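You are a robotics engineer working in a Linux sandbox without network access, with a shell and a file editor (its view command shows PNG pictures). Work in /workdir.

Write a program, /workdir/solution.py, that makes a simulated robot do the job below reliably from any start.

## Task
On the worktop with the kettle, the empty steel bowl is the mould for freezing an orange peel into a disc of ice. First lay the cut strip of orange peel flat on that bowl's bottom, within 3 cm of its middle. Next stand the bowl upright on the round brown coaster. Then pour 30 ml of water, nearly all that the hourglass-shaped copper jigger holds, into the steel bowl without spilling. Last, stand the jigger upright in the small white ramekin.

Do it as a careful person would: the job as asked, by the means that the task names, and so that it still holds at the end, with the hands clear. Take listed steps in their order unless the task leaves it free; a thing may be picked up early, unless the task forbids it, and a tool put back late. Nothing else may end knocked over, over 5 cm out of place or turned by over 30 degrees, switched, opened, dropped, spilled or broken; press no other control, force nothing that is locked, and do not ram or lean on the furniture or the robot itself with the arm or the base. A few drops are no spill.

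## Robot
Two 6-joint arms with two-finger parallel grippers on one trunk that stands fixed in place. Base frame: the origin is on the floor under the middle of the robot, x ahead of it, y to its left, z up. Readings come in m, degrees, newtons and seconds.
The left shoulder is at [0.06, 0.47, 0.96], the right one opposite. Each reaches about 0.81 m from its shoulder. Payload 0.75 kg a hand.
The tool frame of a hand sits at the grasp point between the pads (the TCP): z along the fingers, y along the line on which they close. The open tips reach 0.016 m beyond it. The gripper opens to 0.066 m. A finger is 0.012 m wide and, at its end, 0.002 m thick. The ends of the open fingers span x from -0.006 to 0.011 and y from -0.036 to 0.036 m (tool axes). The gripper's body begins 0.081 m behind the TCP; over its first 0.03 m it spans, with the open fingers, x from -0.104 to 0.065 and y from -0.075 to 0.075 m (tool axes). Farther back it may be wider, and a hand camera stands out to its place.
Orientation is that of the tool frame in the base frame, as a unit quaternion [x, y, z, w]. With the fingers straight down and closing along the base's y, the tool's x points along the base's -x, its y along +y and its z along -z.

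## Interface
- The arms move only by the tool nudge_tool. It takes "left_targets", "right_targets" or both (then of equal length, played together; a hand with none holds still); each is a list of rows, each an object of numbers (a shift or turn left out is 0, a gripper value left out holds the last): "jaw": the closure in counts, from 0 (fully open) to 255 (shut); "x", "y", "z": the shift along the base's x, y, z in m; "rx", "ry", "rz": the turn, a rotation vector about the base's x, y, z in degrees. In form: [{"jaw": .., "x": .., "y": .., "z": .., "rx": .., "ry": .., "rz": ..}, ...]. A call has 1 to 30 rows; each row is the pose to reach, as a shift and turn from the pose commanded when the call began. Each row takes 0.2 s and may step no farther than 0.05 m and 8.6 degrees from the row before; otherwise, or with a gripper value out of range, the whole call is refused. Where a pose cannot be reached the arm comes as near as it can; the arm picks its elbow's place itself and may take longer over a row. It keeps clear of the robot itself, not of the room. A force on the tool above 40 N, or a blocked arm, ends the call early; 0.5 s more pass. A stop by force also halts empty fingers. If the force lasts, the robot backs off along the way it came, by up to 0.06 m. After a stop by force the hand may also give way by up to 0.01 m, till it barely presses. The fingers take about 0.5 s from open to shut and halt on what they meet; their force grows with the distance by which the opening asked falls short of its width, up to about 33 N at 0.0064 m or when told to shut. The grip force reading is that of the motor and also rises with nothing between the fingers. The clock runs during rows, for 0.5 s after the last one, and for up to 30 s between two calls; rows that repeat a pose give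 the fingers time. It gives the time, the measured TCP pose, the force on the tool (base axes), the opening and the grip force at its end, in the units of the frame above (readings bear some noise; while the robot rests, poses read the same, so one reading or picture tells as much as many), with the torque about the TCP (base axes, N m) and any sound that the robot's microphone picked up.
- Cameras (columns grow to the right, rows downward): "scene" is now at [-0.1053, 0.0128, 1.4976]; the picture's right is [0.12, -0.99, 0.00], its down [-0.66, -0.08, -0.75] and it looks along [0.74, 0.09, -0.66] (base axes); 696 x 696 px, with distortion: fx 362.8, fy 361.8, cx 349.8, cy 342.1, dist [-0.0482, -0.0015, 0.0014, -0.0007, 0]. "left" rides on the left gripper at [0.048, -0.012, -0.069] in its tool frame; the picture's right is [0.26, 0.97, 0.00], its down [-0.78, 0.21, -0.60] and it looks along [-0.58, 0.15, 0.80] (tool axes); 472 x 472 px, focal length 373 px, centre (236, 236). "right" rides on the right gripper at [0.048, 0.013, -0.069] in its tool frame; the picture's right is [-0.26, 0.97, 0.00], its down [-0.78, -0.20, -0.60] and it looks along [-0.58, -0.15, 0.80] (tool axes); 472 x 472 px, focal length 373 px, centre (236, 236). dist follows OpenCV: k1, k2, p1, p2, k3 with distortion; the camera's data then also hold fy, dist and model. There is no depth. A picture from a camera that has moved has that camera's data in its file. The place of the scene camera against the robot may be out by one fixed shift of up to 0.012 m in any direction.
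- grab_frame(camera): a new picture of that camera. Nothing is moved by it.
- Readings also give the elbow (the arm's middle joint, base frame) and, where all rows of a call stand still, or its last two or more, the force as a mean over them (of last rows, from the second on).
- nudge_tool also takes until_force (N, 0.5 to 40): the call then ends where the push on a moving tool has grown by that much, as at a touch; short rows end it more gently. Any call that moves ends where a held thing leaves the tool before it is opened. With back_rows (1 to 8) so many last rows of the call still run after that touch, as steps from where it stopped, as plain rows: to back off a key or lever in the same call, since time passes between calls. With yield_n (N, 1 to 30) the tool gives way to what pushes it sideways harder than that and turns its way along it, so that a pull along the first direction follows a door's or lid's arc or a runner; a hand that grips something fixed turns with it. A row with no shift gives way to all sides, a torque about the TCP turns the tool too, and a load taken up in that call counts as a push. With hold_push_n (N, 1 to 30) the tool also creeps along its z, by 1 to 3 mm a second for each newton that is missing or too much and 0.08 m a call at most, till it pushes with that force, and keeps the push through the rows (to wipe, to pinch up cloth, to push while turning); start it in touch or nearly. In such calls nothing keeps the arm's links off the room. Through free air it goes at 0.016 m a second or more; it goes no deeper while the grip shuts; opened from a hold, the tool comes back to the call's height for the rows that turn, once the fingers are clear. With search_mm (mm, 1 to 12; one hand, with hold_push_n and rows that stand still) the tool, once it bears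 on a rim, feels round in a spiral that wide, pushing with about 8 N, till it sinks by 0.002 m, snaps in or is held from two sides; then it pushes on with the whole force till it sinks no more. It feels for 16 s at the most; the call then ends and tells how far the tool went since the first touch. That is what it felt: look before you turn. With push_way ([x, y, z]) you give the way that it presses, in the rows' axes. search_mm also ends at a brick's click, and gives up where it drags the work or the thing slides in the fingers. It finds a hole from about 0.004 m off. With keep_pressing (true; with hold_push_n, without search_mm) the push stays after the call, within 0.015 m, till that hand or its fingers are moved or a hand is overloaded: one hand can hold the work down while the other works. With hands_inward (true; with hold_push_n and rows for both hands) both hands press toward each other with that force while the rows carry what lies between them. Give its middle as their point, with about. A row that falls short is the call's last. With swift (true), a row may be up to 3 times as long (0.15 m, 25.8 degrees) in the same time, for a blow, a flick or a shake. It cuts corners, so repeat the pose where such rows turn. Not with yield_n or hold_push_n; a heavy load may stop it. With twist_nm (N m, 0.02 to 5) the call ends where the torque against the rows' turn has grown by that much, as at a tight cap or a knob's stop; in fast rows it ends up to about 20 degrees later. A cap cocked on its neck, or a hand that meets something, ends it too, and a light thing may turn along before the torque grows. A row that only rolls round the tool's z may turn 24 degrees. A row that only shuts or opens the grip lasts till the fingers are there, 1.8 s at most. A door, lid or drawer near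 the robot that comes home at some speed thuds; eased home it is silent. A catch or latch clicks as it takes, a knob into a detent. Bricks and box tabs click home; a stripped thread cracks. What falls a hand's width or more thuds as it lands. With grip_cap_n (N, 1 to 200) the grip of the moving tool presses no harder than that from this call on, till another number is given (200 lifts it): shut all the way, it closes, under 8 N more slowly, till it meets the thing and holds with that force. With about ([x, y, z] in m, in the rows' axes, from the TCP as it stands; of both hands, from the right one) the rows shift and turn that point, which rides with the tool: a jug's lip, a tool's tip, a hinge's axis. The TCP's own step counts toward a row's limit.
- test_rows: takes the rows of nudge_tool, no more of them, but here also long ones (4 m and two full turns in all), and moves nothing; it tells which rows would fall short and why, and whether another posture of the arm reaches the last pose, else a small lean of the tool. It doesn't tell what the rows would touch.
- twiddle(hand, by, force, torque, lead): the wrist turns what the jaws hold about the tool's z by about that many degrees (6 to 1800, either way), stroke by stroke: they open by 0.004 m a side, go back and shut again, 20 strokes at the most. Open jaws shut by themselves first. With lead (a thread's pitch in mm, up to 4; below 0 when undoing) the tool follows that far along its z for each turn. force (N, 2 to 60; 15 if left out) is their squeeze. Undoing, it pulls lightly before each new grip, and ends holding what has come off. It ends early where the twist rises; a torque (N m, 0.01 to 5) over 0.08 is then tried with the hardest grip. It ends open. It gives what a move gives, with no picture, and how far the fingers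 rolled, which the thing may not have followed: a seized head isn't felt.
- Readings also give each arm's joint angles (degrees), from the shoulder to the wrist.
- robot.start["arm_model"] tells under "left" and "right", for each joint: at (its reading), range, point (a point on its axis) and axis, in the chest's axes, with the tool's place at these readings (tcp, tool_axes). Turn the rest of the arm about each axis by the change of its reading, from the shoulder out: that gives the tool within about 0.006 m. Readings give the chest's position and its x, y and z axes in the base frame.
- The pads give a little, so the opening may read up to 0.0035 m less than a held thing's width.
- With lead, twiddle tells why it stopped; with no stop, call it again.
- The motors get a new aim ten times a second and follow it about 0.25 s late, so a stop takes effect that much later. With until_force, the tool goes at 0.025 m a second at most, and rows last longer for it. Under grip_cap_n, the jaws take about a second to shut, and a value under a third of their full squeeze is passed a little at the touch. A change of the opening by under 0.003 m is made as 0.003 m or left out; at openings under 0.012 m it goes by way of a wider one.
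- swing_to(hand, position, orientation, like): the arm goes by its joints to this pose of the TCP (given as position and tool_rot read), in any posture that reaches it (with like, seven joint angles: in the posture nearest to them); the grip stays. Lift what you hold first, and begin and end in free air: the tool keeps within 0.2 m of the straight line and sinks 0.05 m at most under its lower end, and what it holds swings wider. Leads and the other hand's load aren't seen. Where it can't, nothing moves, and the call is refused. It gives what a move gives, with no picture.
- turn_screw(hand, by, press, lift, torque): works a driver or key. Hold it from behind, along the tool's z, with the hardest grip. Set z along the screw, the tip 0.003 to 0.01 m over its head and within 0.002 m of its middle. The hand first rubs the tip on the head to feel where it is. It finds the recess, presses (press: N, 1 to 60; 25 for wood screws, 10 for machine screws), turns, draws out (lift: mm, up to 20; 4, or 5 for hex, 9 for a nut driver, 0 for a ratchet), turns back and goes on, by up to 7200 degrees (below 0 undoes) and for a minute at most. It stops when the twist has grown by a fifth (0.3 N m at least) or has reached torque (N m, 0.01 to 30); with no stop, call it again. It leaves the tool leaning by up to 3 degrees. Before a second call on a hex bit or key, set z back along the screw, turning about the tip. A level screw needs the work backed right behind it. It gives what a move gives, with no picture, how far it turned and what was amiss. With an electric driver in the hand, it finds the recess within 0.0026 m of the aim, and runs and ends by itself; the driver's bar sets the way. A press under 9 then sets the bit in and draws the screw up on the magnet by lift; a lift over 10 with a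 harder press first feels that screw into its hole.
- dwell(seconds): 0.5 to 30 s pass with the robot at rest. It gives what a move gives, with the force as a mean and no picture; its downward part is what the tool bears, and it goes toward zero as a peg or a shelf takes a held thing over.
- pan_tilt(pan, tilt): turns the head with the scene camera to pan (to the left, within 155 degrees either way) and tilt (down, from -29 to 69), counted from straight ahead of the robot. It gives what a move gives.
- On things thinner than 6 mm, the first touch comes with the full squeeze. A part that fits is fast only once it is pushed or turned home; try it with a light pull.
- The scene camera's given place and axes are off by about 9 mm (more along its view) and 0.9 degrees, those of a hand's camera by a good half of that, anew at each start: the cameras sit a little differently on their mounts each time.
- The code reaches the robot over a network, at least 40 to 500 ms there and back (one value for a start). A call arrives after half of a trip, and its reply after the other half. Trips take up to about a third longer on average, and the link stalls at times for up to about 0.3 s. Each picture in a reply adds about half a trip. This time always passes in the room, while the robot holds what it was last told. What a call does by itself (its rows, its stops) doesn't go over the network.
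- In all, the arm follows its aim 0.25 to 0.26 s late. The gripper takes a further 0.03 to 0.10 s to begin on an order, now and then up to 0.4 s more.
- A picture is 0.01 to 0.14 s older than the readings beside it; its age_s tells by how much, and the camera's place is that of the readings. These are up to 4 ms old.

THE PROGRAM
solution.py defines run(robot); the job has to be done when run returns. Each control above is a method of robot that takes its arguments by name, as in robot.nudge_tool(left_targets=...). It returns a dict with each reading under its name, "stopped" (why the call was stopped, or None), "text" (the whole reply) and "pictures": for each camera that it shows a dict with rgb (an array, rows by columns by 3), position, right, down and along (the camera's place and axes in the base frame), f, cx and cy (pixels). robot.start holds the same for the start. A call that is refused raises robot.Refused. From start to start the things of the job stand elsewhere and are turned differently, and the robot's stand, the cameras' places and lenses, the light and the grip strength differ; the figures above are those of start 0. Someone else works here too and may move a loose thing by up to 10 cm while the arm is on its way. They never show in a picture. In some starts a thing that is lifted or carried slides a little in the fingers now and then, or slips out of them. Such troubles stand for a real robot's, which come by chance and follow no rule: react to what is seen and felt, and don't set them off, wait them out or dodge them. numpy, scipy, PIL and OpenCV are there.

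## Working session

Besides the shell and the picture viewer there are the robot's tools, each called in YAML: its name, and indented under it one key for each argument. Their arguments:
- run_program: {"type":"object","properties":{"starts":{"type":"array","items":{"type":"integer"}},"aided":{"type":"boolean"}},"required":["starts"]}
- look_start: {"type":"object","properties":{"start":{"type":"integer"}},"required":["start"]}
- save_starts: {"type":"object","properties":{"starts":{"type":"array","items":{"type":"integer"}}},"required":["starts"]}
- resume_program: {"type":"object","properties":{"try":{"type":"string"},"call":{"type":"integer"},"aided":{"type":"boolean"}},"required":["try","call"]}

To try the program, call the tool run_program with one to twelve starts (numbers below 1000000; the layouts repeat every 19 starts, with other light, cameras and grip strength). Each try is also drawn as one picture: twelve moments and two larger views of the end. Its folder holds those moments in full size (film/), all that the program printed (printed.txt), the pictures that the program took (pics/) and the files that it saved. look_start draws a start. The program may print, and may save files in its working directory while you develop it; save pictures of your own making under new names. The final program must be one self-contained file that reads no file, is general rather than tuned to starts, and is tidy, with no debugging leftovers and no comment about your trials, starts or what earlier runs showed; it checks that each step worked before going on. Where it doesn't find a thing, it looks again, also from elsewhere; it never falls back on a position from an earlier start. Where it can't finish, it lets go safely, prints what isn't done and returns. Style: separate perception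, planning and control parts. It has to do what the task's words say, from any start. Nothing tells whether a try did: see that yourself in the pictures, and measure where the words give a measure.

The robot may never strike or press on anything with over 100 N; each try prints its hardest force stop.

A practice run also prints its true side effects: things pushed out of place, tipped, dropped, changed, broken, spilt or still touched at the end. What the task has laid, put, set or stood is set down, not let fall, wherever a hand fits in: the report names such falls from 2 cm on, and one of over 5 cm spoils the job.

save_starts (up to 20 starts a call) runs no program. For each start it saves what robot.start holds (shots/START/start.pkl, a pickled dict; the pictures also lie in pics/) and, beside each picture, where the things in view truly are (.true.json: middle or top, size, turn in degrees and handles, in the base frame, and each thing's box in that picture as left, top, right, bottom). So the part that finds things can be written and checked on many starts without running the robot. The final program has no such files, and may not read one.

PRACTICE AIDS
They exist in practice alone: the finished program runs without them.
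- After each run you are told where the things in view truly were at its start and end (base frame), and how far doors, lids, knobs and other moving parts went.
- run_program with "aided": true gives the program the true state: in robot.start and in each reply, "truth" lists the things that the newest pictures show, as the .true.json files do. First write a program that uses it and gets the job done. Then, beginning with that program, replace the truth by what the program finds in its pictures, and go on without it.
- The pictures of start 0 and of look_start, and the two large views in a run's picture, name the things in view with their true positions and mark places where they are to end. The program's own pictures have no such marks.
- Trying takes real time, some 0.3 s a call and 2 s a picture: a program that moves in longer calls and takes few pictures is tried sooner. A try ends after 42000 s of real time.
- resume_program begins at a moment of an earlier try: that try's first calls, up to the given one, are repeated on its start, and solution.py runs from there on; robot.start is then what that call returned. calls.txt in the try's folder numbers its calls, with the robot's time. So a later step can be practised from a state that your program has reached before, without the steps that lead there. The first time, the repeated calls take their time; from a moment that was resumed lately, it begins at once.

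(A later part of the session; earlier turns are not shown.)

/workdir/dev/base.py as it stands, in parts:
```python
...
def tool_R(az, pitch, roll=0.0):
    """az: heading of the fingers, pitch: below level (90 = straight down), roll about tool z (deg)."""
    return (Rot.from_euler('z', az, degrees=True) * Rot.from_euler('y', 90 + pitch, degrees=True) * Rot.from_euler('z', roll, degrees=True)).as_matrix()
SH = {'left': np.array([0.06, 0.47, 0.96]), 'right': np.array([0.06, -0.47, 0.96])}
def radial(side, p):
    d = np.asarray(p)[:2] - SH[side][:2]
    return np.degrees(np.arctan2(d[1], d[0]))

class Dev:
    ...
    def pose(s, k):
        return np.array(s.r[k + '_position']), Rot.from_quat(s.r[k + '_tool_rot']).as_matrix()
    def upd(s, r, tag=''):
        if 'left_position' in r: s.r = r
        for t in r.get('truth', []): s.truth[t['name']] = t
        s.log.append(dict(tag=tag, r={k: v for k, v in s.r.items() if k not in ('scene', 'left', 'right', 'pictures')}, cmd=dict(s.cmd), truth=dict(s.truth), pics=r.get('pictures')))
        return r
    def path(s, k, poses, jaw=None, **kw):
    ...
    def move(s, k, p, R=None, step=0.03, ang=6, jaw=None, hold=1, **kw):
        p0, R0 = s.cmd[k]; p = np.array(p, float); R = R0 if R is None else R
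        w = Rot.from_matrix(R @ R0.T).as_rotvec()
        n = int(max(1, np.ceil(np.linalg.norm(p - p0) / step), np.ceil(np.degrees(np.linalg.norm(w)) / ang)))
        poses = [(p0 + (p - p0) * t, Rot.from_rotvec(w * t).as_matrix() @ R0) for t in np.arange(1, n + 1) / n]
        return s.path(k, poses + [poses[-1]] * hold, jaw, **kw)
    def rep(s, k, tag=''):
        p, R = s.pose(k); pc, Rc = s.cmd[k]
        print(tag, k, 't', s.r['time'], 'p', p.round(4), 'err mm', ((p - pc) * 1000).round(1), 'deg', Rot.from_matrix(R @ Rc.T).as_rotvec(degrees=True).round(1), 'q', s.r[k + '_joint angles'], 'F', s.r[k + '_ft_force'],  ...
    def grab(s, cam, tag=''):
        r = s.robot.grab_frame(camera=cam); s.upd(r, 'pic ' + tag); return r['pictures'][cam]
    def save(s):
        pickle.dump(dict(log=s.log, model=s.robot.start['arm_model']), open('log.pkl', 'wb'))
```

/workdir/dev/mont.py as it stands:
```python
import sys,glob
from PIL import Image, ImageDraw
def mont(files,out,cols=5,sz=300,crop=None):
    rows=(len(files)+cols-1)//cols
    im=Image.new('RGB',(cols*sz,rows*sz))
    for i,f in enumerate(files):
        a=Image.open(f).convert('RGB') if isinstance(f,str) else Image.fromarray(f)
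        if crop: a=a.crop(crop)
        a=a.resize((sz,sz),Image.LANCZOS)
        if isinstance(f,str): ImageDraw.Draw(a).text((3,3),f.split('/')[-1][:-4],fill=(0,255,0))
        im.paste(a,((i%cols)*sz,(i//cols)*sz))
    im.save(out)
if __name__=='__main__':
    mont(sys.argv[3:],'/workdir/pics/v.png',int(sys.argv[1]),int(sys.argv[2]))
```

View /workdir/pics/v.png

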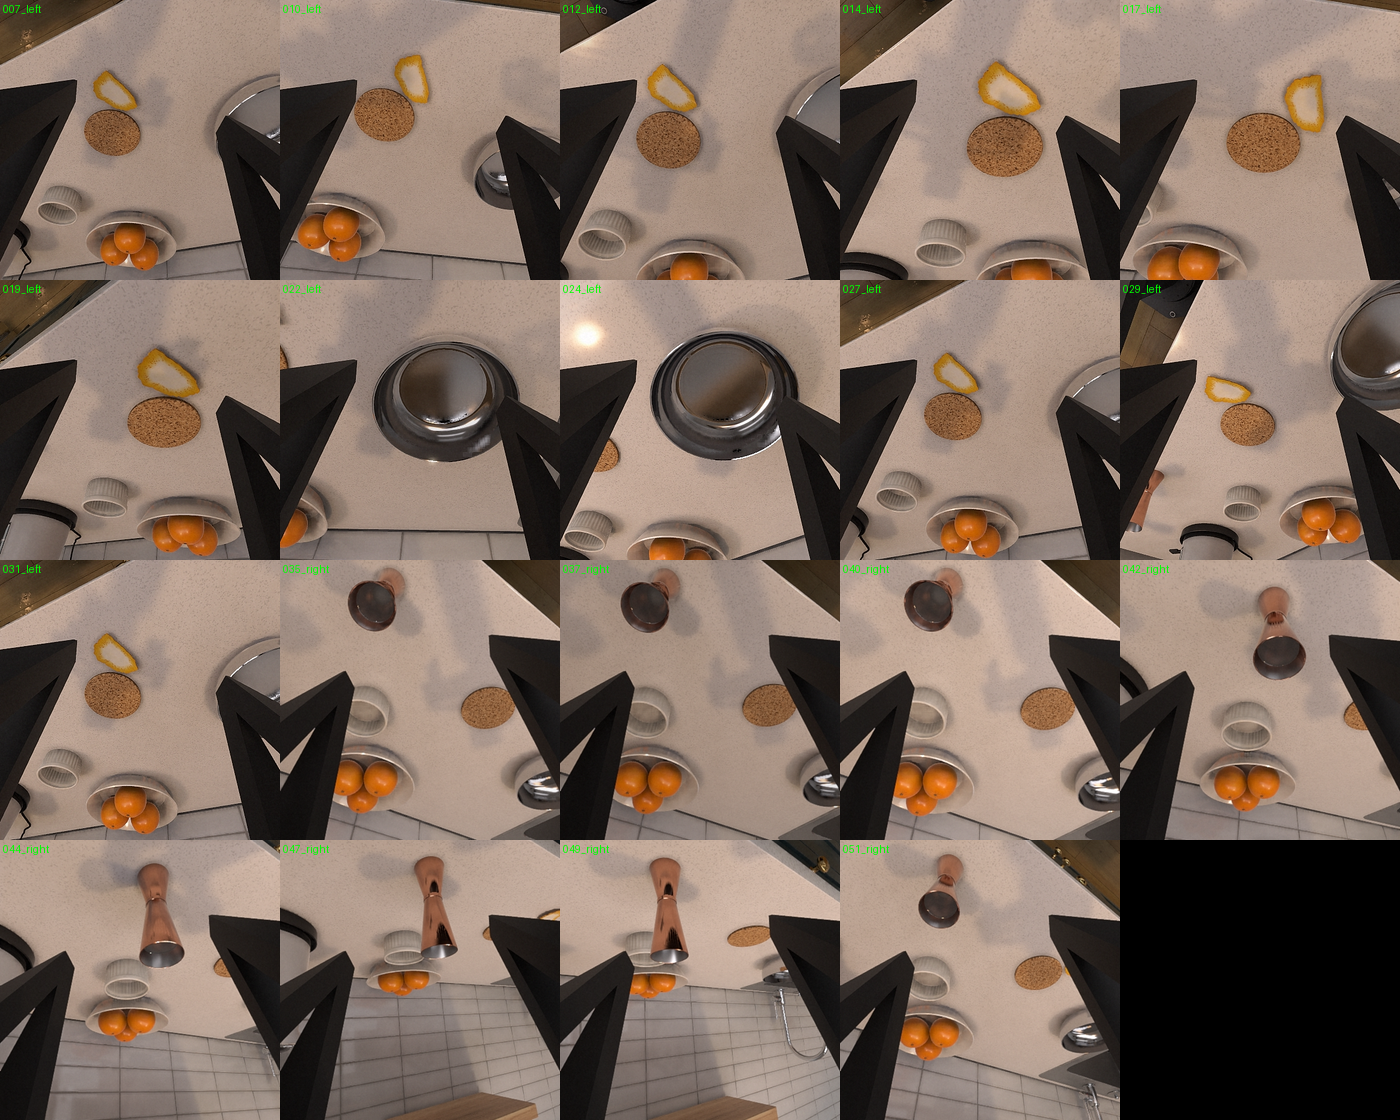

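View /workdir/pics/v2.png

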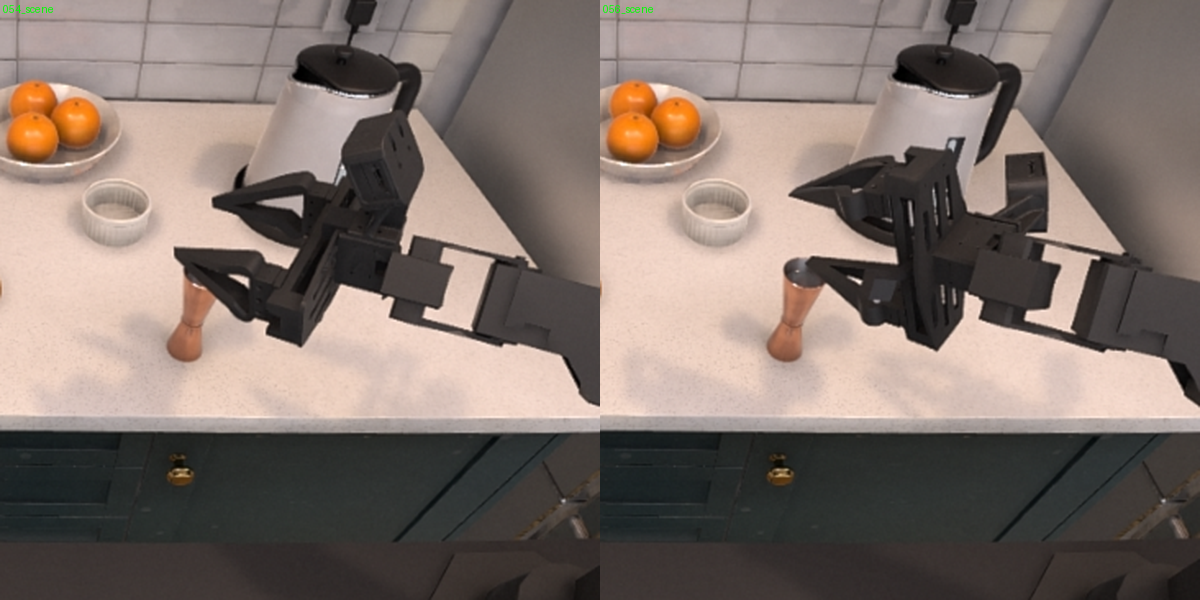

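```bash
cd /workdir; python3 -c "
from PIL import Image
L=[('runs/003_start12/pics/049_right.png',(70,10,290,230)),('runs/003_start12/pics/022_left.png',(140,70,420,350)),('runs/003_start12/pics/014_left.png',(170,80,400,310)),('runs/003_start12/pics/042_right.png',(130,40,410,320)),('shots/2/pics/000_left.png',(130,290,290,450)),('runs/003_start12/pics/004_scene.png',(170,270,500,440))]
im=Image.new('RGB',(1500,1000))
for i,(f,c) in enumerate(L):
    import os
    if not os.path.exists(f):
        import glob; f=sorted(glob.glob('runs/003_start12/pics/*scene.png'))[1]
    a=Image.open(f).crop(c); a=a.resize((500,int(500*a.size[1]/a.size[0])),Image.BICUBIC); im.paste(a,((i%3)*500,(i//3)*500))
im.save('pics/v.png')"
```

```text
(no output)
```

View /workdir/pics/v.png

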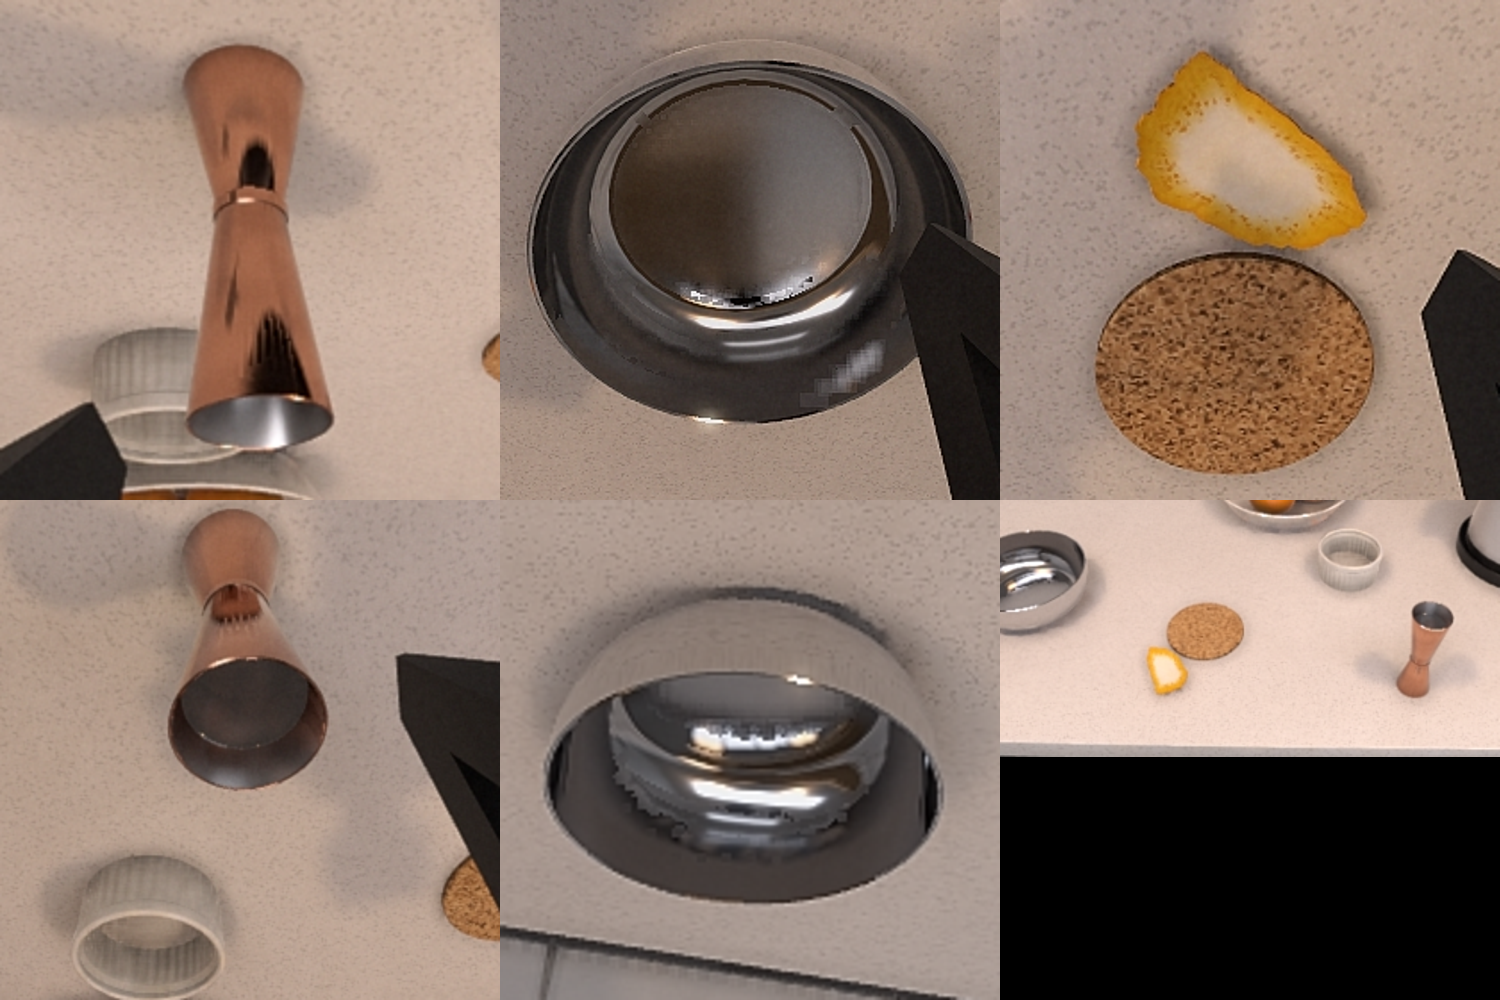

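```bash
cd /workdir/dev && cat >> base.py <<'E'

L1, L2, L3, OFF = 0.3059, 0.3000, 0.1997, np.radians(11.27)
LIM = np.radians([[-175, 175], [-104, 70], [2, 178], [-175, 175], [-105, 126], [-175, 175]])
def ik(side, p, R):
    w = np.asarray(p) - L3 * R[:, 2] - SH[side]
    q1 = np.arctan2(w[1], w[0]); r = np.hypot(w[0], w[1]); D = np.linalg.norm(w)
    c = (D * D - L1 * L1 - L2 * L2) / (2 * L1 * L2)
    if abs(c) > 1: return None
    e = np.arccos(c)
    u = np.arctan2(r, w[2]) - np.arctan2(L2 * np.sin(e), L1 + L2 * np.cos(e))
    M = (Rot.from_euler('ZY', [q1, u + e]).as_matrix()).T @ R
    q5 = np.arctan2(M[1, 2], M[0, 2])
    if abs(q5) > np.pi / 2: q5 -= np.sign(q5) * np.pi
    N = Rot.from_euler('z', -q5).as_matrix() @ M
    q6 = np.arctan2(N[0, 2], N[2, 2]); q7 = np.arctan2(N[1, 0], N[1, 1])
    return np.degrees([q1, u - OFF, e + OFF, q5, q6, q7])
def jaw_of(w): return float(np.clip(255 * (1 - w / 0.066), 0, 255))
def settle(d, k, p, R, n=2):
    for i in range(n):
        pm, Rm = d.pose(k); pc, Rc = d.cmd[k]
        d.move(k, pc + (p - pm), R @ Rm.T @ Rc, hold=1)
        print('  settle', ((d.pose(k)[0] - p) * 1000).round(1), Rot.from_matrix(d.pose(k)[1] @ R.T).as_rotvec(degrees=True).round(1))
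def tr(d, *names):
    for n in names:
        t = d.truth[n]; print('   TRUE', n, t['centre'], t.get('tilt'), t.get('foot_top_z'), t.get('top_z'), t.get('corners'), {k: v for k, v in t.items() if k not in ('name', 'centre', 'tilt', 'foot_top_z', 'top_z', 'corners', 'size', 'yaw')})
E
cat > e2.py <<'E'
def run(robot):
    d = Dev(robot); k = 'left'
    d.move('right', [0.28, -0.50, 1.17], tool_R(0, 90))
    d.upd(robot.pan_tilt(pan=10, tilt=45))
    T = {k: np.array(v['centre']) for k, v in d.truth.items()}
    pe = T['orange peel']; R = tool_R(20, 90)
    p = np.array([pe[0], pe[1], 0.99])
    d.move(k, p + [0, 0, 0.1], R); d.move(k, p, R, jaw=jaw_of(0.058)); d.rep(k); d.grab(k)
    for ax in range(3):
        out = []
        for s in [2] * 5 + [-2] * 10 + [2] * 5:
            v = np.zeros(3); v[ax] = s / 1000
            d.move(k, d.cmd[k][0] + v, hold=0)
            out.append((round((d.cmd[k][0] - p)[ax] * 1000), round(float((d.pose(k)[0] - p)[ax] * 1000), 1)))
        print(ax, out)
    p[2] = 0.945
    d.move(k, p, R); settle(d, k, p, R); d.grab(k)
    for i in range(11):
        d.move(k, d.cmd[k][0] - [0, 0, 0.003], hold=0); d.rep(k)
    d.grab(k)
    d.move(k, d.cmd[k][0] + [0, 0, 0.004], hold=0); d.rep(k)
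    d.move(k, d.cmd[k][0], jaw=255, hold=6, grip_cap_n=6); d.rep(k); d.grab(k); tr(d, 'orange peel')
    d.move(k, d.cmd[k][0] + [0, 0, 0.09], step=0.015); d.rep(k); d.grab(k); d.grab('scene'); tr(d, 'orange peel')
    b = T['steel cube bowl']
    p = np.array([b[0], b[1], 1.01]); d.move(k, p, R); d.rep(k); d.grab(k)
    p[2] = 0.945; d.move(k, p, R, step=0.015); settle(d, k, p, R, 1)
    for i in range(6):
        d.move(k, d.cmd[k][0] - [0, 0, 0.003], hold=0); d.rep(k); tr(d, 'orange peel')
    d.move(k, d.cmd[k][0], jaw=jaw_of(0.058), hold=3); d.rep(k)
    d.move(k, d.cmd[k][0] + [0, 0, 0.1], step=0.015); d.grab(k); tr(d, 'orange peel', 'steel cube bowl')
    c = T['coaster']; az = radial(k, c); u = np.array([np.cos(np.radians(az)), np.sin(np.radians(az)), 0])
    R = tool_R(az + 90, 90)
    p = b - 0.078 * u; p[2] = 1.02
    print(ik(k, p, R))
    d.move(k, p, R, jaw=jaw_of(0.04), grip_cap_n=200); d.grab(k)
    p[2] = 0.958; d.move(k, p, R, step=0.015); settle(d, k, p, R, 1); d.grab(k)
    d.move(k, d.cmd[k][0], jaw=255, hold=4); d.rep(k); d.grab(k); tr(d, 'steel cube bowl')
    d.move(k, d.cmd[k][0] + [0, 0, 0.035], step=0.01); d.rep(k); d.grab(k); d.grab('scene'); tr(d, 'steel cube bowl')
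    d.move(k, d.cmd[k][0] + np.r_[(c - b)[:2], 0], step=0.02); d.rep(k); d.grab(k); tr(d, 'steel cube bowl')
    for i in range(10):
        d.move(k, d.cmd[k][0] - [0, 0, 0.004], hold=0); d.rep(k); tr(d, 'steel cube bowl')
    d.move(k, d.cmd[k][0], jaw=jaw_of(0.04), hold=3); d.rep(k)
    d.move(k, d.cmd[k][0] + [0, 0, 0.1], step=0.015); d.grab(k); tr(d, 'orange peel', 'steel cube bowl', 'coaster')
    d.move('left', [0.27, 0.50, 1.17], tool_R(0, 90)); d.grab('scene')
    d.save()
E
cat base.py e2.py > ../solution.py
```

```text
(no output)
```

run_program:
  starts: [12]
  aided: true

```text
start 12: the program ran to its end; ended at 132 s after 127 calls; force stops 0; side effects: none; picture: runs/004_start12/film.png
truly, at the start (base frame, m): orange peel middle [0.38, 0.13, 0.914]; steel cube bowl middle [0.509, 0.331, 0.938], turned 123.0 degrees; coaster middle [0.45, 0.088, 0.913], turned 53.0 degrees; tall copper jigger middle [0.367, -0.17, 0.971], turned -31.0 degrees; ramekin middle [0.573, -0.107, 0.933], turned 0.0 degrees; kettle switch middle [0.549, -0.453, 0.948], turned to 0.0 degrees (shut 0.0, open 14.0); kettle lid middle [0.623, -0.371, 1.125], turned to -0.0 degrees (shut 0.0, open 82.0); kettle middle [0.632, -0.398, 1.024], turned -70.0 degrees; kettle base middle [0.621, -0.368, 0.921], turned -70.0 degrees
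truly, at the end (base frame, m): orange peel middle [0.38, 0.13, 0.914]; steel cube bowl middle [0.49, 0.343, 0.938], turned 145.0 degrees; coaster middle [0.45, 0.088, 0.913], turned 53.0 degrees; tall copper jigger middle [0.367, -0.17, 0.971], turned -31.0 degrees; ramekin middle [0.573, -0.107, 0.933], turned 0.0 degrees; kettle switch middle [0.549, -0.453, 0.948], turned to 0.0 degrees (shut 0.0, open 14.0); kettle lid middle [0.623, -0.371, 1.125], turned to -0.0 degrees (shut 0.0, open 82.0); kettle middle [0.632, -0.398, 1.024], turned -70.0 degrees; kettle base middle [0.621, -0.368, 0.921], turned -70.0 degrees
truly, parts that move: kettle switch turns from 0 (shut) to 14 (open) degrees: 0 at the start, 0 to 0 on the way, 0 at the end; kettle lid turns from 0 (shut) to 82 (open) degrees: -0 at the start, -0 to -0 on the way, -0 at the end; top sink run drawer slides from 0 (shut) to 475 (open) mm: 0 at the start, 0 to 0 on the way, 0 at the end; second sink run drawer slides from 0 (shut) to 475 (open) mm: 0 at the start, 0 to 0 on the way, 0 at the end
433 0.9809] err mm [-1.8  3.7  3.4] deg [ 0.3 -0.7  0.1] q [44.2, 22.9, 0.0, 73.4, 0.1, 84.0, 90.0] F [1.5, -1.9, 6.1] w 0.0 24.9
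   TRUE steel cube bowl [0.49, 0.343, 0.938] 0 [0.91, 0.965] None None {}
 left t 117.2 p [0.3966 0.143  0.9771] err mm [-1.2  3.4  3.6] deg [ 0.3 -0.9  0.1] q [44.2, 22.9, 0.0, 74.0, 0.1, 83.1, 90.0] F [3.2, -1.8, 6.1] w 0.0 25.2
   TRUE steel cube bowl [0.49, 0.343, 0.938] 0 [0.91, 0.965] None None {}
 left t 118.1 p [0.3967 0.1426 0.973 ] err mm [-1.1  3.   3.5] deg [ 0.3 -0.9  0.1] q [44.2, 23.1, 0.0, 74.6, 0.1, 82.5, 90.0] F [2.9, -1.9, 5.7] w 0.0 25.6
   TRUE steel cube bowl [0.49, 0.343, 0.938] 0 [0.91, 0.965] None None {}
 left t 119.0 p [0.3966 0.1428 0.9692] err mm [-1.2  3.2  3.7] deg [ 0.3 -0.9  0.1] q [44.2, 23.2, 0.0, 75.0, 0.1, 81.8, 90.0] F [2.8, -2.3, 7.0] w 0.0 25.2
   TRUE steel cube bowl [0.49, 0.343, 0.938] 0 [0.91, 0.965] None None {}
 left t 119.9 p [0.3968 0.1424 0.9652] err mm [-1.   2.8  3.7] deg [ 0.3 -0.9  0.1] q [44.2, 23.4, 0.0, 75.5, 0.1, 81.2, 90.0] F [4.2, -2.2, 7.1] w 0.0 25.4
   TRUE steel cube bowl [0.49, 0.343, 0.938] 0 [0.91, 0.965] None None {}
 left t 120.8 p [0.3968 0.1423 0.9616] err mm [-1.   2.7  4.1] deg [ 0.3 -0.9  0.1] q [44.2, 23.5, 0.0, 76.1, 0.1, 80.5, 90.0] F [2.6, -2.1, 6.3] w 0.0 25.1
   TRUE steel cube bowl [0.49, 0.343, 0.938] 0 [0.91, 0.965] None None {}
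 left t 121.7 p [0.397  0.1418 0.9579] err mm [-0.8  2.2  4.4] deg [ 0.1 -0.9  0.1] q [44.2, 23.7, 0.0, 76.5, 0.1, 79.8, 90.0] F [3.4, -2.7, 7.7] w 0.0 25.6
   TRUE steel cube bowl [0.49, 0.343, 0.938] 0 [0.91, 0.965] None None {}
 left t 122.5 p [0.3961 0.1425 0.9538] err mm [-1.7  2.9  4.3] deg [ 0.3 -0.9  0.1] q [44.2, 23.7, 0.0, 77.3, 0.1, 79.1, 90.0] F [2.7, -2.9, 7.5] w 0.0 25.4
   TRUE steel cube bowl [0.49, 0.343, 0.938] 0 [0.91, 0.965] None None {}
 left t 123.4 p [0.397  0.1422 0.9498] err mm [-0.8  2.6  4.3] deg [ 0.3 -0.9  0.1] q [44.2, 24.0, 0.0, 77.6, 0.1, 78.5, 90.0] F [3.0, -3.2, 6.5] w 0.0 25.0
   TRUE steel cube bowl [0.49, 0.343, 0.938] 0 [0.91, 0.965] None None {}
 left t 125.5 p [0.3969 0.1425 0.9497] err mm [-0.9  2.9  4.2] deg [ 0.4 -0.8 -0. ] q [44.2, 24.0, 0.0, 77.6, 0.0, 78.6, 90.0] F [-5.9, 5.9, -3.7] w 0.04 0.1
   TRUE orange peel [0.38, 0.13, 0.914] None None 0.919 [[0.41, 0.13, 0.915], [0.405, 0.151, 0.918], [0.348, 0.135, 0.916], [0.366, 0.106, 0.917]] {}
   TRUE steel cube bowl [0.49, 0.343, 0.938] 0 [0.91, 0.965] None None {}
   TRUE coaster [0.45, 0.088, 0.913] 0 [0.91, 0.916] None None {}
```

```bash
cd /workdir; grep -v TRUE runs/004_start12/printed.txt | sed 's/ q \[[^]]*\]//' | cut -c1-330 | head -40; python3 dev/mont.py 5 280 $(ls runs/004_start12/pics/*.png | grep -v 000_)
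```

```text
 left t 6.0 p [0.3805 0.1311 0.9789] err mm [  0.5   1.1 -11.1] deg [1.2 0.6 0. ] F [13.4, -14.2, 4.5] w 0.058 0.1
0 [(2, 1.0), (4, 1.4), (6, 3.7), (8, 5.3), (10, 7.0), (8, 7.4), (6, 6.0), (4, 4.3), (2, 2.3), (0, -0.1), (-2, -2.2), (-4, -4.7), (-6, -6.2), (-8, -8.6), (-10, -10.0), (-8, -10.1), (-6, -9.3), (-4, -8.3), (-2, -7.3), (0, -4.7)]
1 [(2, 3.6), (4, 4.6), (6, 6.5), (8, 8.8), (10, 10.8), (8, 10.9), (6, 10.6), (4, 8.7), (2, 6.3), (0, 4.3), (-2, 3.0), (-4, 0.1), (-6, -1.5), (-8, -4.3), (-10, -5.7), (-8, -5.8), (-6, -5.5), (-4, -3.2), (-2, -1.6), (0, 0.5)]
2 [(2, -8.1), (4, -7.8), (6, -6.2), (8, -5.6), (10, -1.1), (8, -0.9), (6, -2.1), (4, -3.9), (2, -5.2), (0, -8.0), (-2, -9.8), (-4, -9.9), (-6, -10.6), (-8, -12.6), (-10, -13.1), (-8, -13.9), (-6, -13.9), (-4, -13.1), (-2, -11.5), (0, -9.7)]
  settle [-0.9  1.8 -2.1] [ 0.3 -0.2 -0.1]
  settle [-0.6  0.8 -2.1] [0.4 0.2 0. ]
 left t 64.5 p [0.3792 0.1308 0.9422] err mm [-2.4  4.2  1. ] deg [ 0.4 -0.5 -0.1] F [-4.2, 3.7, 2.3] w 0.058 0.1
 left t 65.3 p [0.3804 0.1292 0.9413] err mm [-1.2  2.6  3.1] deg [ 0.3 -0.9 -0.1] F [3.8, -2.4, 6.6] w 0.058 0.1
 left t 66.2 p [0.3803 0.1295 0.9385] err mm [-1.3  2.9  3.3] deg [ 0.2 -0.9 -0.1] F [3.2, -3.2, 7.2] w 0.058 0.0
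 left t 67.1 p [0.3804 0.1293 0.9355] err mm [-1.2  2.7  3.3] deg [ 0.2 -0.9 -0.2] F [2.5, -2.5, 7.0] w 0.058 0.2
 left t 68.0 p [0.38   0.1295 0.9324] err mm [-1.6  2.9  3.2] deg [ 0.3 -0.9 -0.2] F [3.7, -2.4, 6.4] w 0.058 0.0
 left t 68.9 p [0.3798 0.1297 0.9293] err mm [-1.8  3.1  3.1] deg [ 0.3 -0.9 -0.2] F [2.7, -1.9, 6.4] w 0.058 0.0
 left t 69.7 p [0.38   0.1294 0.9273] err mm [-1.6  2.8  4.1] deg [ 0.2 -0.9 -0.2] F [3.8, -3.6, 11.0] w 0.0581 0.6
 left t 70.7 p [0.3802 0.1293 0.9273] err mm [-1.4  2.7  7.1] deg [ 0.  -0.9 -0.2] F [7.0, -7.0, 16.6] w 0.0585 1.5
 left t 71.7 p [0.3803 0.1292 0.9273] err mm [-1.3  2.6 10.1] deg [-0.  -1.1 -0.1] F [4.8, -3.8, 19.4] w 0.0588 2.7
 left t 72.6 p [0.3803 0.1292 0.9275] err mm [-1.3  2.6 13.3] deg [-0.3 -1.3 -0.1] F [4.9, -5.1, 22.4] w 0.0589 3.3
 left t 73.5 p [0.3803 0.1292 0.9276] err mm [-1.3  2.6 16.4] deg [-0.3 -1.3 -0.1] F [2.8, -4.4, 24.6] w 0.059 3.3
 left t 74.6 p [0.3803 0.1292 0.9276] err mm [-1.3  2.6 12.4] deg [-0.4 -1.5 -0.1] F [-3.1, 2.2, 17.8] w 0.0589 2.4
 left t 81.5 p [0.3799 0.1315 0.9272] err mm [-1.7  4.9 12. ] deg [-0.2 -1.   0.2] F [-7.0, 7.6, 14.7] w 0.0532 4.2
 left t 84.0 p [0.3809 0.128  0.9883] err mm [ -0.7   1.4 -16.9] deg [1.6 1.  0.1] F [-1.6, 1.3, -8.1] w 0.029 0.1
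 left t 87.2 p [0.5058 0.3321 1.0099] err mm [-3.2  1.1 -0.1] deg [-0.1  0.1  0.1] F [-19.2, 5.9, -6.9] w 0.0 6.6
  settle [-1.3  0.9 -2.9] [-0.   0.2  0. ]
 left t 91.3 p [0.5083 0.3315 0.9413] err mm [-2.7  1.4  4.5] deg [-0.4 -0.3  0.1] F [4.1, -1.2, 6.2] w 0.0 7.0
 left t 92.2 p [0.5084 0.3311 0.9385] err mm [-2.6  1.   4.7] deg [-0.4 -0.4  0.1] F [2.8, -1.7, 7.1] w 0.0 6.9
 left t 93.1 p [0.5084 0.3315 0.9354] err mm [-2.6  1.4  4.6] deg [-0.4 -0.3  0.1] F [4.3, -0.8, 5.9] w 0.0 7.3
 left t 94.0 p [0.5084 0.3314 0.9323] err mm [-2.6  1.3  4.5] deg [-0.4 -0.3  0.1] F [3.4, -1.6, 6.0] w 0.0 6.7
 left t 94.9 p [0.5084 0.3314 0.9297] err mm [-2.6  1.3  4.9] deg [-0.4 -0.3  0.1] F [5.1, -1.5, 9.3] w 0.0 6.9
 left t 95.8 p [0.5088 0.3313 0.9296] err mm [-2.2  1.2  7.8] deg [-0.4 -0.5  0.1] F [6.1, -1.2, 14.8] w 0.0 6.4
 left t 98.5 p [0.509  0.3299 0.9313] err mm [-2.  -0.2  9.5] deg [-0.6 -0.6  0.1] F [3.8, -1.3, 2.9] w 0.0577 0.1
[-1.21151592e+01  8.51772631e+00  8.68640732e+01  6.75645981e-15
  8.46182005e+01 -5.77088766e+01]
  settle [-2.   1.4 -4.6] [0.1 0.3 0.3]
 left t 108.3 p [0.4518 0.3857 0.9528] err mm [-5.   3.1  2.3] deg [ 0.2 -0.7  0.2] F [-4.2, 1.6, 2.9] w 0.0 25.6
 left t 110.3 p [0.4525 0.3857 0.9744] err mm [ -4.3   3.1 -11.1] deg [0.5 0.9 0.2] F [-3.3, 1.2, -7.9] w 0.0 25.4
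 left t 114.3 p [0.3944 0.145  0.9838] err mm [-3.4  5.4 -1.7] deg [ 0.5 -0.5  0.1] F [-12.5, 13.5, -5.9] w 0.0 25.3
 left t 115.5 p [0.3945 0.1448 0.9839] err mm [-3.3  5.2  2.4] deg [ 0.5 -0.5  0.1] F [-3.3, 3.9, 2.5] w 0.0 25.6
 left t 116.4 p [0.396  0.1433 0.9809] err mm [-1.8  3.7  3.4] deg [ 0.3 -0.7  0.1] F [1.5, -1.9, 6.1] w 0.0 24.9
 left t 117.2 p [0.3966 0.143  0.9771] err mm [-1.2  3.4  3.6] deg [ 0.3 -0.9  0.1] F [3.2, -1.8, 6.1] w 0.0 25.2
 left t 118.1 p [0.3967 0.1426 0.973 ] err mm [-1.1  3.   3.5] deg [ 0.3 -0.9  0.1] F [2.9, -1.9, 5.7] w 0.0 25.6
 left t 119.0 p [0.3966 0.1428 0.9692] err mm [-1.2  3.2  3.7] deg [ 0.3 -0.9  0.1] F [2.8, -2.3, 7.0] w 0.0 25.2
```

View /workdir/pics/v.png

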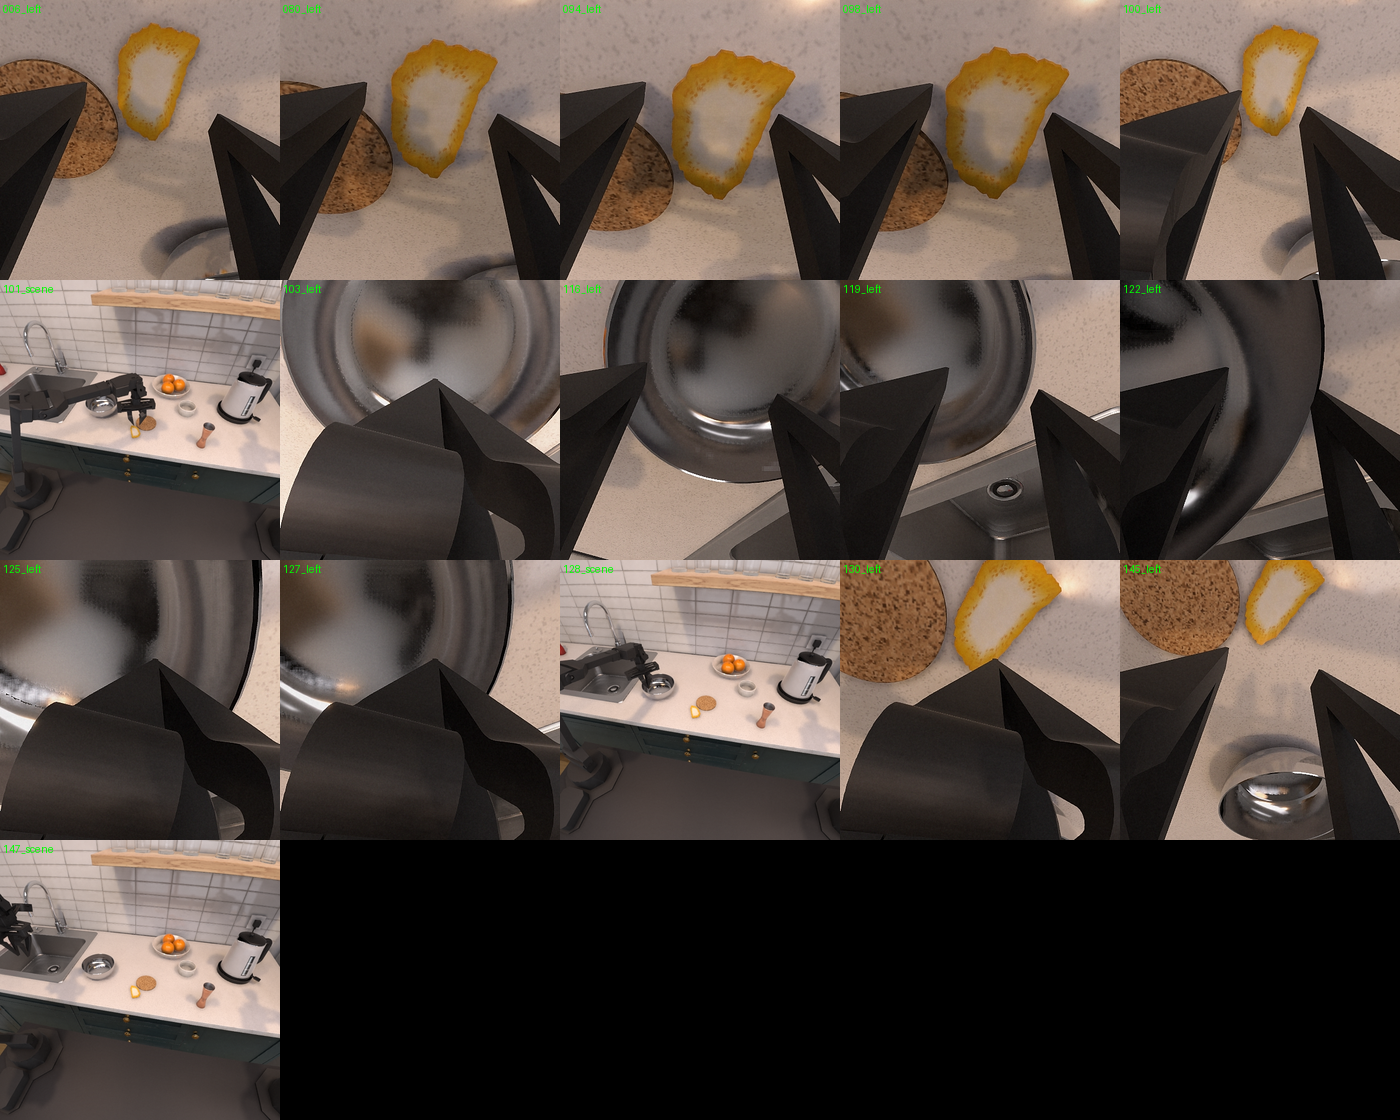

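```bash
cd /workdir; grep -A1 -E 't (108|110|114)\.' runs/004_start12/printed.txt | cut -c1-250; python3 dev/mont.py 3 472 runs/004_start12/pics/12[257]_left.png; python3 -c "
import pickle
L=pickle.load(open('runs/004_start12/log.pkl','rb'))['log']
for l in L[-26:-16]: print(l['tag'], l['r']['time'], l['r']['text'].split('\n')[0][:80], [k for k in l['r'] if 'sound' in k or 'hear' in k], l['truth']['steel cube bowl']['centre'], l['r']['left_wrist_torque'])"
```

```text
 left t 108.3 p [0.4518 0.3857 0.9528] err mm [-5.   3.1  2.3] deg [ 0.2 -0.7  0.2] q [12.1, 11.0, 0.0, 96.5, 0.1, 72.8, 58.0] F [-4.2, 1.6, 2.9] w 0.0 25.6
   TRUE steel cube bowl [0.49, 0.343, 0.938] 0 [0.91, 0.965] None None {}
 left t 110.3 p [0.4525 0.3857 0.9744] err mm [ -4.3   3.1 -11.1] deg [0.5 0.9 0.2] q [12.1, 11.1, 0.0, 92.2, 0.1, 78.7, 58.0] F [-3.3, 1.2, -7.9] w 0.0 25.4
   TRUE steel cube bowl [0.49, 0.343, 0.938] 0 [0.91, 0.965] None None {}
 left t 114.3 p [0.3944 0.145  0.9838] err mm [-3.4  5.4 -1.7] deg [ 0.5 -0.5  0.1] q [44.1, 22.5, 0.0, 73.4, 0.1, 84.6, 90.0] F [-12.5, 13.5, -5.9] w 0.0 25.3
   TRUE steel cube bowl [0.49, 0.343, 0.938] 0 [0.91, 0.965] None None {}
pic  102.9 time: 102.9 [] [0.501, 0.353, 0.938] [0.02, 0.44, -0.03]
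move 105.1 time: 105.1 [] [0.503, 0.352, 0.959] [0.07, 0.55, -0.01]
move 106.2 time: 106.2 [] [0.503, 0.358, 0.969] [0.1, 0.19, -0.02]
pic  106.2 time: 106.2 [] [0.503, 0.358, 0.969] [0.1, 0.19, -0.02]
move 108.3 time: 108.3 [] [0.49, 0.343, 0.938] [0.1, 0.27, -0.02]
pic  108.3 time: 108.3 [] [0.49, 0.343, 0.938] [0.1, 0.27, -0.02]
move 110.3 time: 110.3 [] [0.49, 0.343, 0.938] [-0.06, -0.45, -0.01]
pic  110.3 time: 110.3 [] [0.49, 0.343, 0.938] [-0.06, -0.45, -0.01]
pic  110.3 time: 110.3 [] [0.49, 0.343, 0.938] [-0.06, -0.45, -0.01]
move 114.3 time: 114.3 [] [0.49, 0.343, 0.938] [-0.34, -0.27, -0.06]
```

View /workdir/pics/v.png

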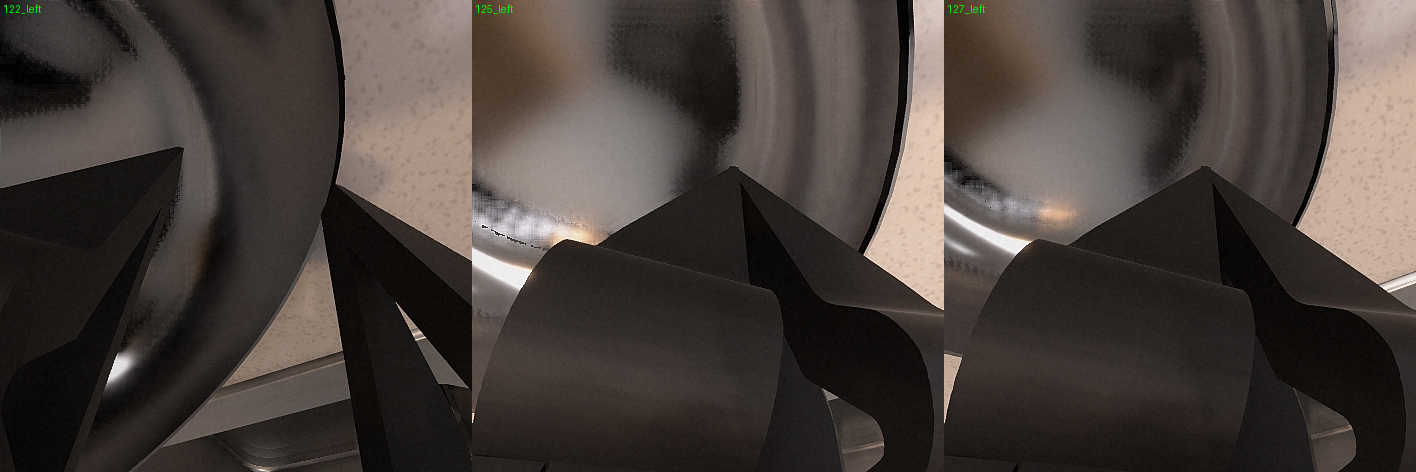

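```bash
cd /workdir; python3 -c "
import pickle
L=pickle.load(open('runs/004_start12/log.pkl','rb'))['log']
prev=None
for l in L:
    c=l['truth']['steel cube bowl']['centre']
    if c!=prev or 95<l['r']['time']<103: print(l['tag'], l['r']['time'], c, l['truth']['steel cube bowl']['yaw'], l['r']['left_position'], l['r']['left_width'])
    prev=c
print(L[-10]['r']['text'])"
```

```text
move 1.2 [0.509, 0.331, 0.938] 123.0 [0.2912, 0.2019, 1.1721] 0.066
move 95.8 [0.509, 0.331, 0.938] 123.0 [0.5088, 0.3313, 0.9296] 0.0
move 98.5 [0.501, 0.353, 0.938] 122.0 [0.509, 0.3299, 0.9313] 0.0577
move 100.7 [0.501, 0.353, 0.938] 122.0 [0.5098, 0.3307, 1.0034] 0.0578
pic  100.7 [0.501, 0.353, 0.938] 122.0 [0.5098, 0.3307, 1.0034] 0.0578
move 102.9 [0.501, 0.353, 0.938] 122.0 [0.4535, 0.3866, 1.0128] 0.0399
pic  102.9 [0.501, 0.353, 0.938] 122.0 [0.4535, 0.3866, 1.0128] 0.0399
move 105.1 [0.503, 0.352, 0.959] 121.0 [0.4498, 0.3886, 0.9655] 0.0402
move 106.2 [0.503, 0.358, 0.969] 122.0 [0.4513, 0.387, 0.9534] 0.04
move 108.3 [0.49, 0.343, 0.938] 145.0 [0.4518, 0.3857, 0.9528] 0.0
time: 119.9
left_position: [0.3968, 0.1424, 0.9652]
left_tool_rot: [-0.39, 0.921, 0.001, 0.0]
left_ft_force: [4.2, -2.2, 7.1]
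left_wrist_torque: [0.29, 0.38, -0.04]
left_width: 0.0
left_gripper_force: 25.4
left_joint angles: [44.2, 23.4, 0.0, 75.5, 0.1, 81.2, 90.0]
left_elbow: [0.1849, 0.349, 1.2121]
right_position: [0.2812, -0.4996, 1.1699]
right_tool_rot: [0.001, 1.0, -0.001, -0.001]
right_ft_force: [0.9, 0.1, -0.4]
right_wrist_torque: [-0.03, -0.01, -0.06]
right_width: 0.066
right_gripper_force: 0.0
right_joint angles: [-7.6, -21.8, 0.0, 90.5, -0.1, 111.5, -7.6]
right_elbow: [0.0039, -0.4631, 1.261]
left joints allow a turn about the tool's z of: [260.0, -80.0]
chest position: [0.0001, 0.0, 0.9599]
chest axes: [[1.0, 0.0, 0.0], [0.0, 1.0, 0.0], [0.0, 0.0, 1.0]]
head pan, tilt: [9.9, 45.0]
```

```bash
cd /workdir/dev && cat > fit0.py <<'E'
import numpy as np, cv2, pickle, sys
from scipy.spatial.transform import Rotation as Rot
from scipy.optimize import least_squares
from scipy.ndimage import map_coordinates
def proj(pic, X, R=None, c=None):
    R = np.array([pic['right'], pic['down'], pic['along']]).T if R is None else R
    c = pic['position'] if c is None else c
    P = (X - c) @ R; x = P[..., 0] / P[..., 2]; y = P[..., 1] / P[..., 2]
    if 'dist' in pic:
        k1, k2, p1, p2, k3 = pic['dist']; r2 = x * x + y * y; g = 1 + r2 * (k1 + r2 * (k2 + r2 * k3))
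        x, y = x * g + 2 * p1 * x * y + p2 * (r2 + 2 * x * x), y * g + p1 * (r2 + 2 * y * y) + 2 * p2 * x * y
    return np.stack([pic['f'] * x + pic['cx'] - .5, pic.get('fy', pic['f']) * y + pic['cy'] - .5], -1)
def load(run):
    return pickle.load(open(f'/workdir/runs/{run}/log.pkl', 'rb'))['log']
def ring(c, r, z, n=60):
    a = np.linspace(0, 2 * np.pi, n, endpoint=False)
    return np.stack([c[0] + r * np.cos(a), c[1] + r * np.sin(a), np.full(n, z)], -1)
if __name__ == '__main__':
    from mont import mont
    out = []
    for run in ['003_start12', '003_start0', '003_start14']:
      L = [l for l in load(run) if l['pics']]
      for i in (0, 1, 4, 7, 15, 17):
        l = L[i]; pic = list(l['pics'].values())[0]; im = pic['rgb'].copy(); T = l['truth']
        for n, r, z in [('coaster', .05, .916), ('steel cube bowl', .081, .965), ('ramekin', .0445, .956), ('tall copper jigger', .022, 1.031), ('tall copper jigger', .02, .91)]:
            u = proj(pic, ring(T[n]['centre'], r, z))
            if np.abs(u).max() < 3000: cv2.polylines(im, [(u * 16).astype(np.int32)], True, (0, 255, 0), 1, cv2.LINE_AA, 4)
        out.append(im if i else im[200:500, 200:500].copy())
    mont(out, '/workdir/pics/v.png', 6, 280)
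E
python3 fit0.py
```

```text
(no output)
```

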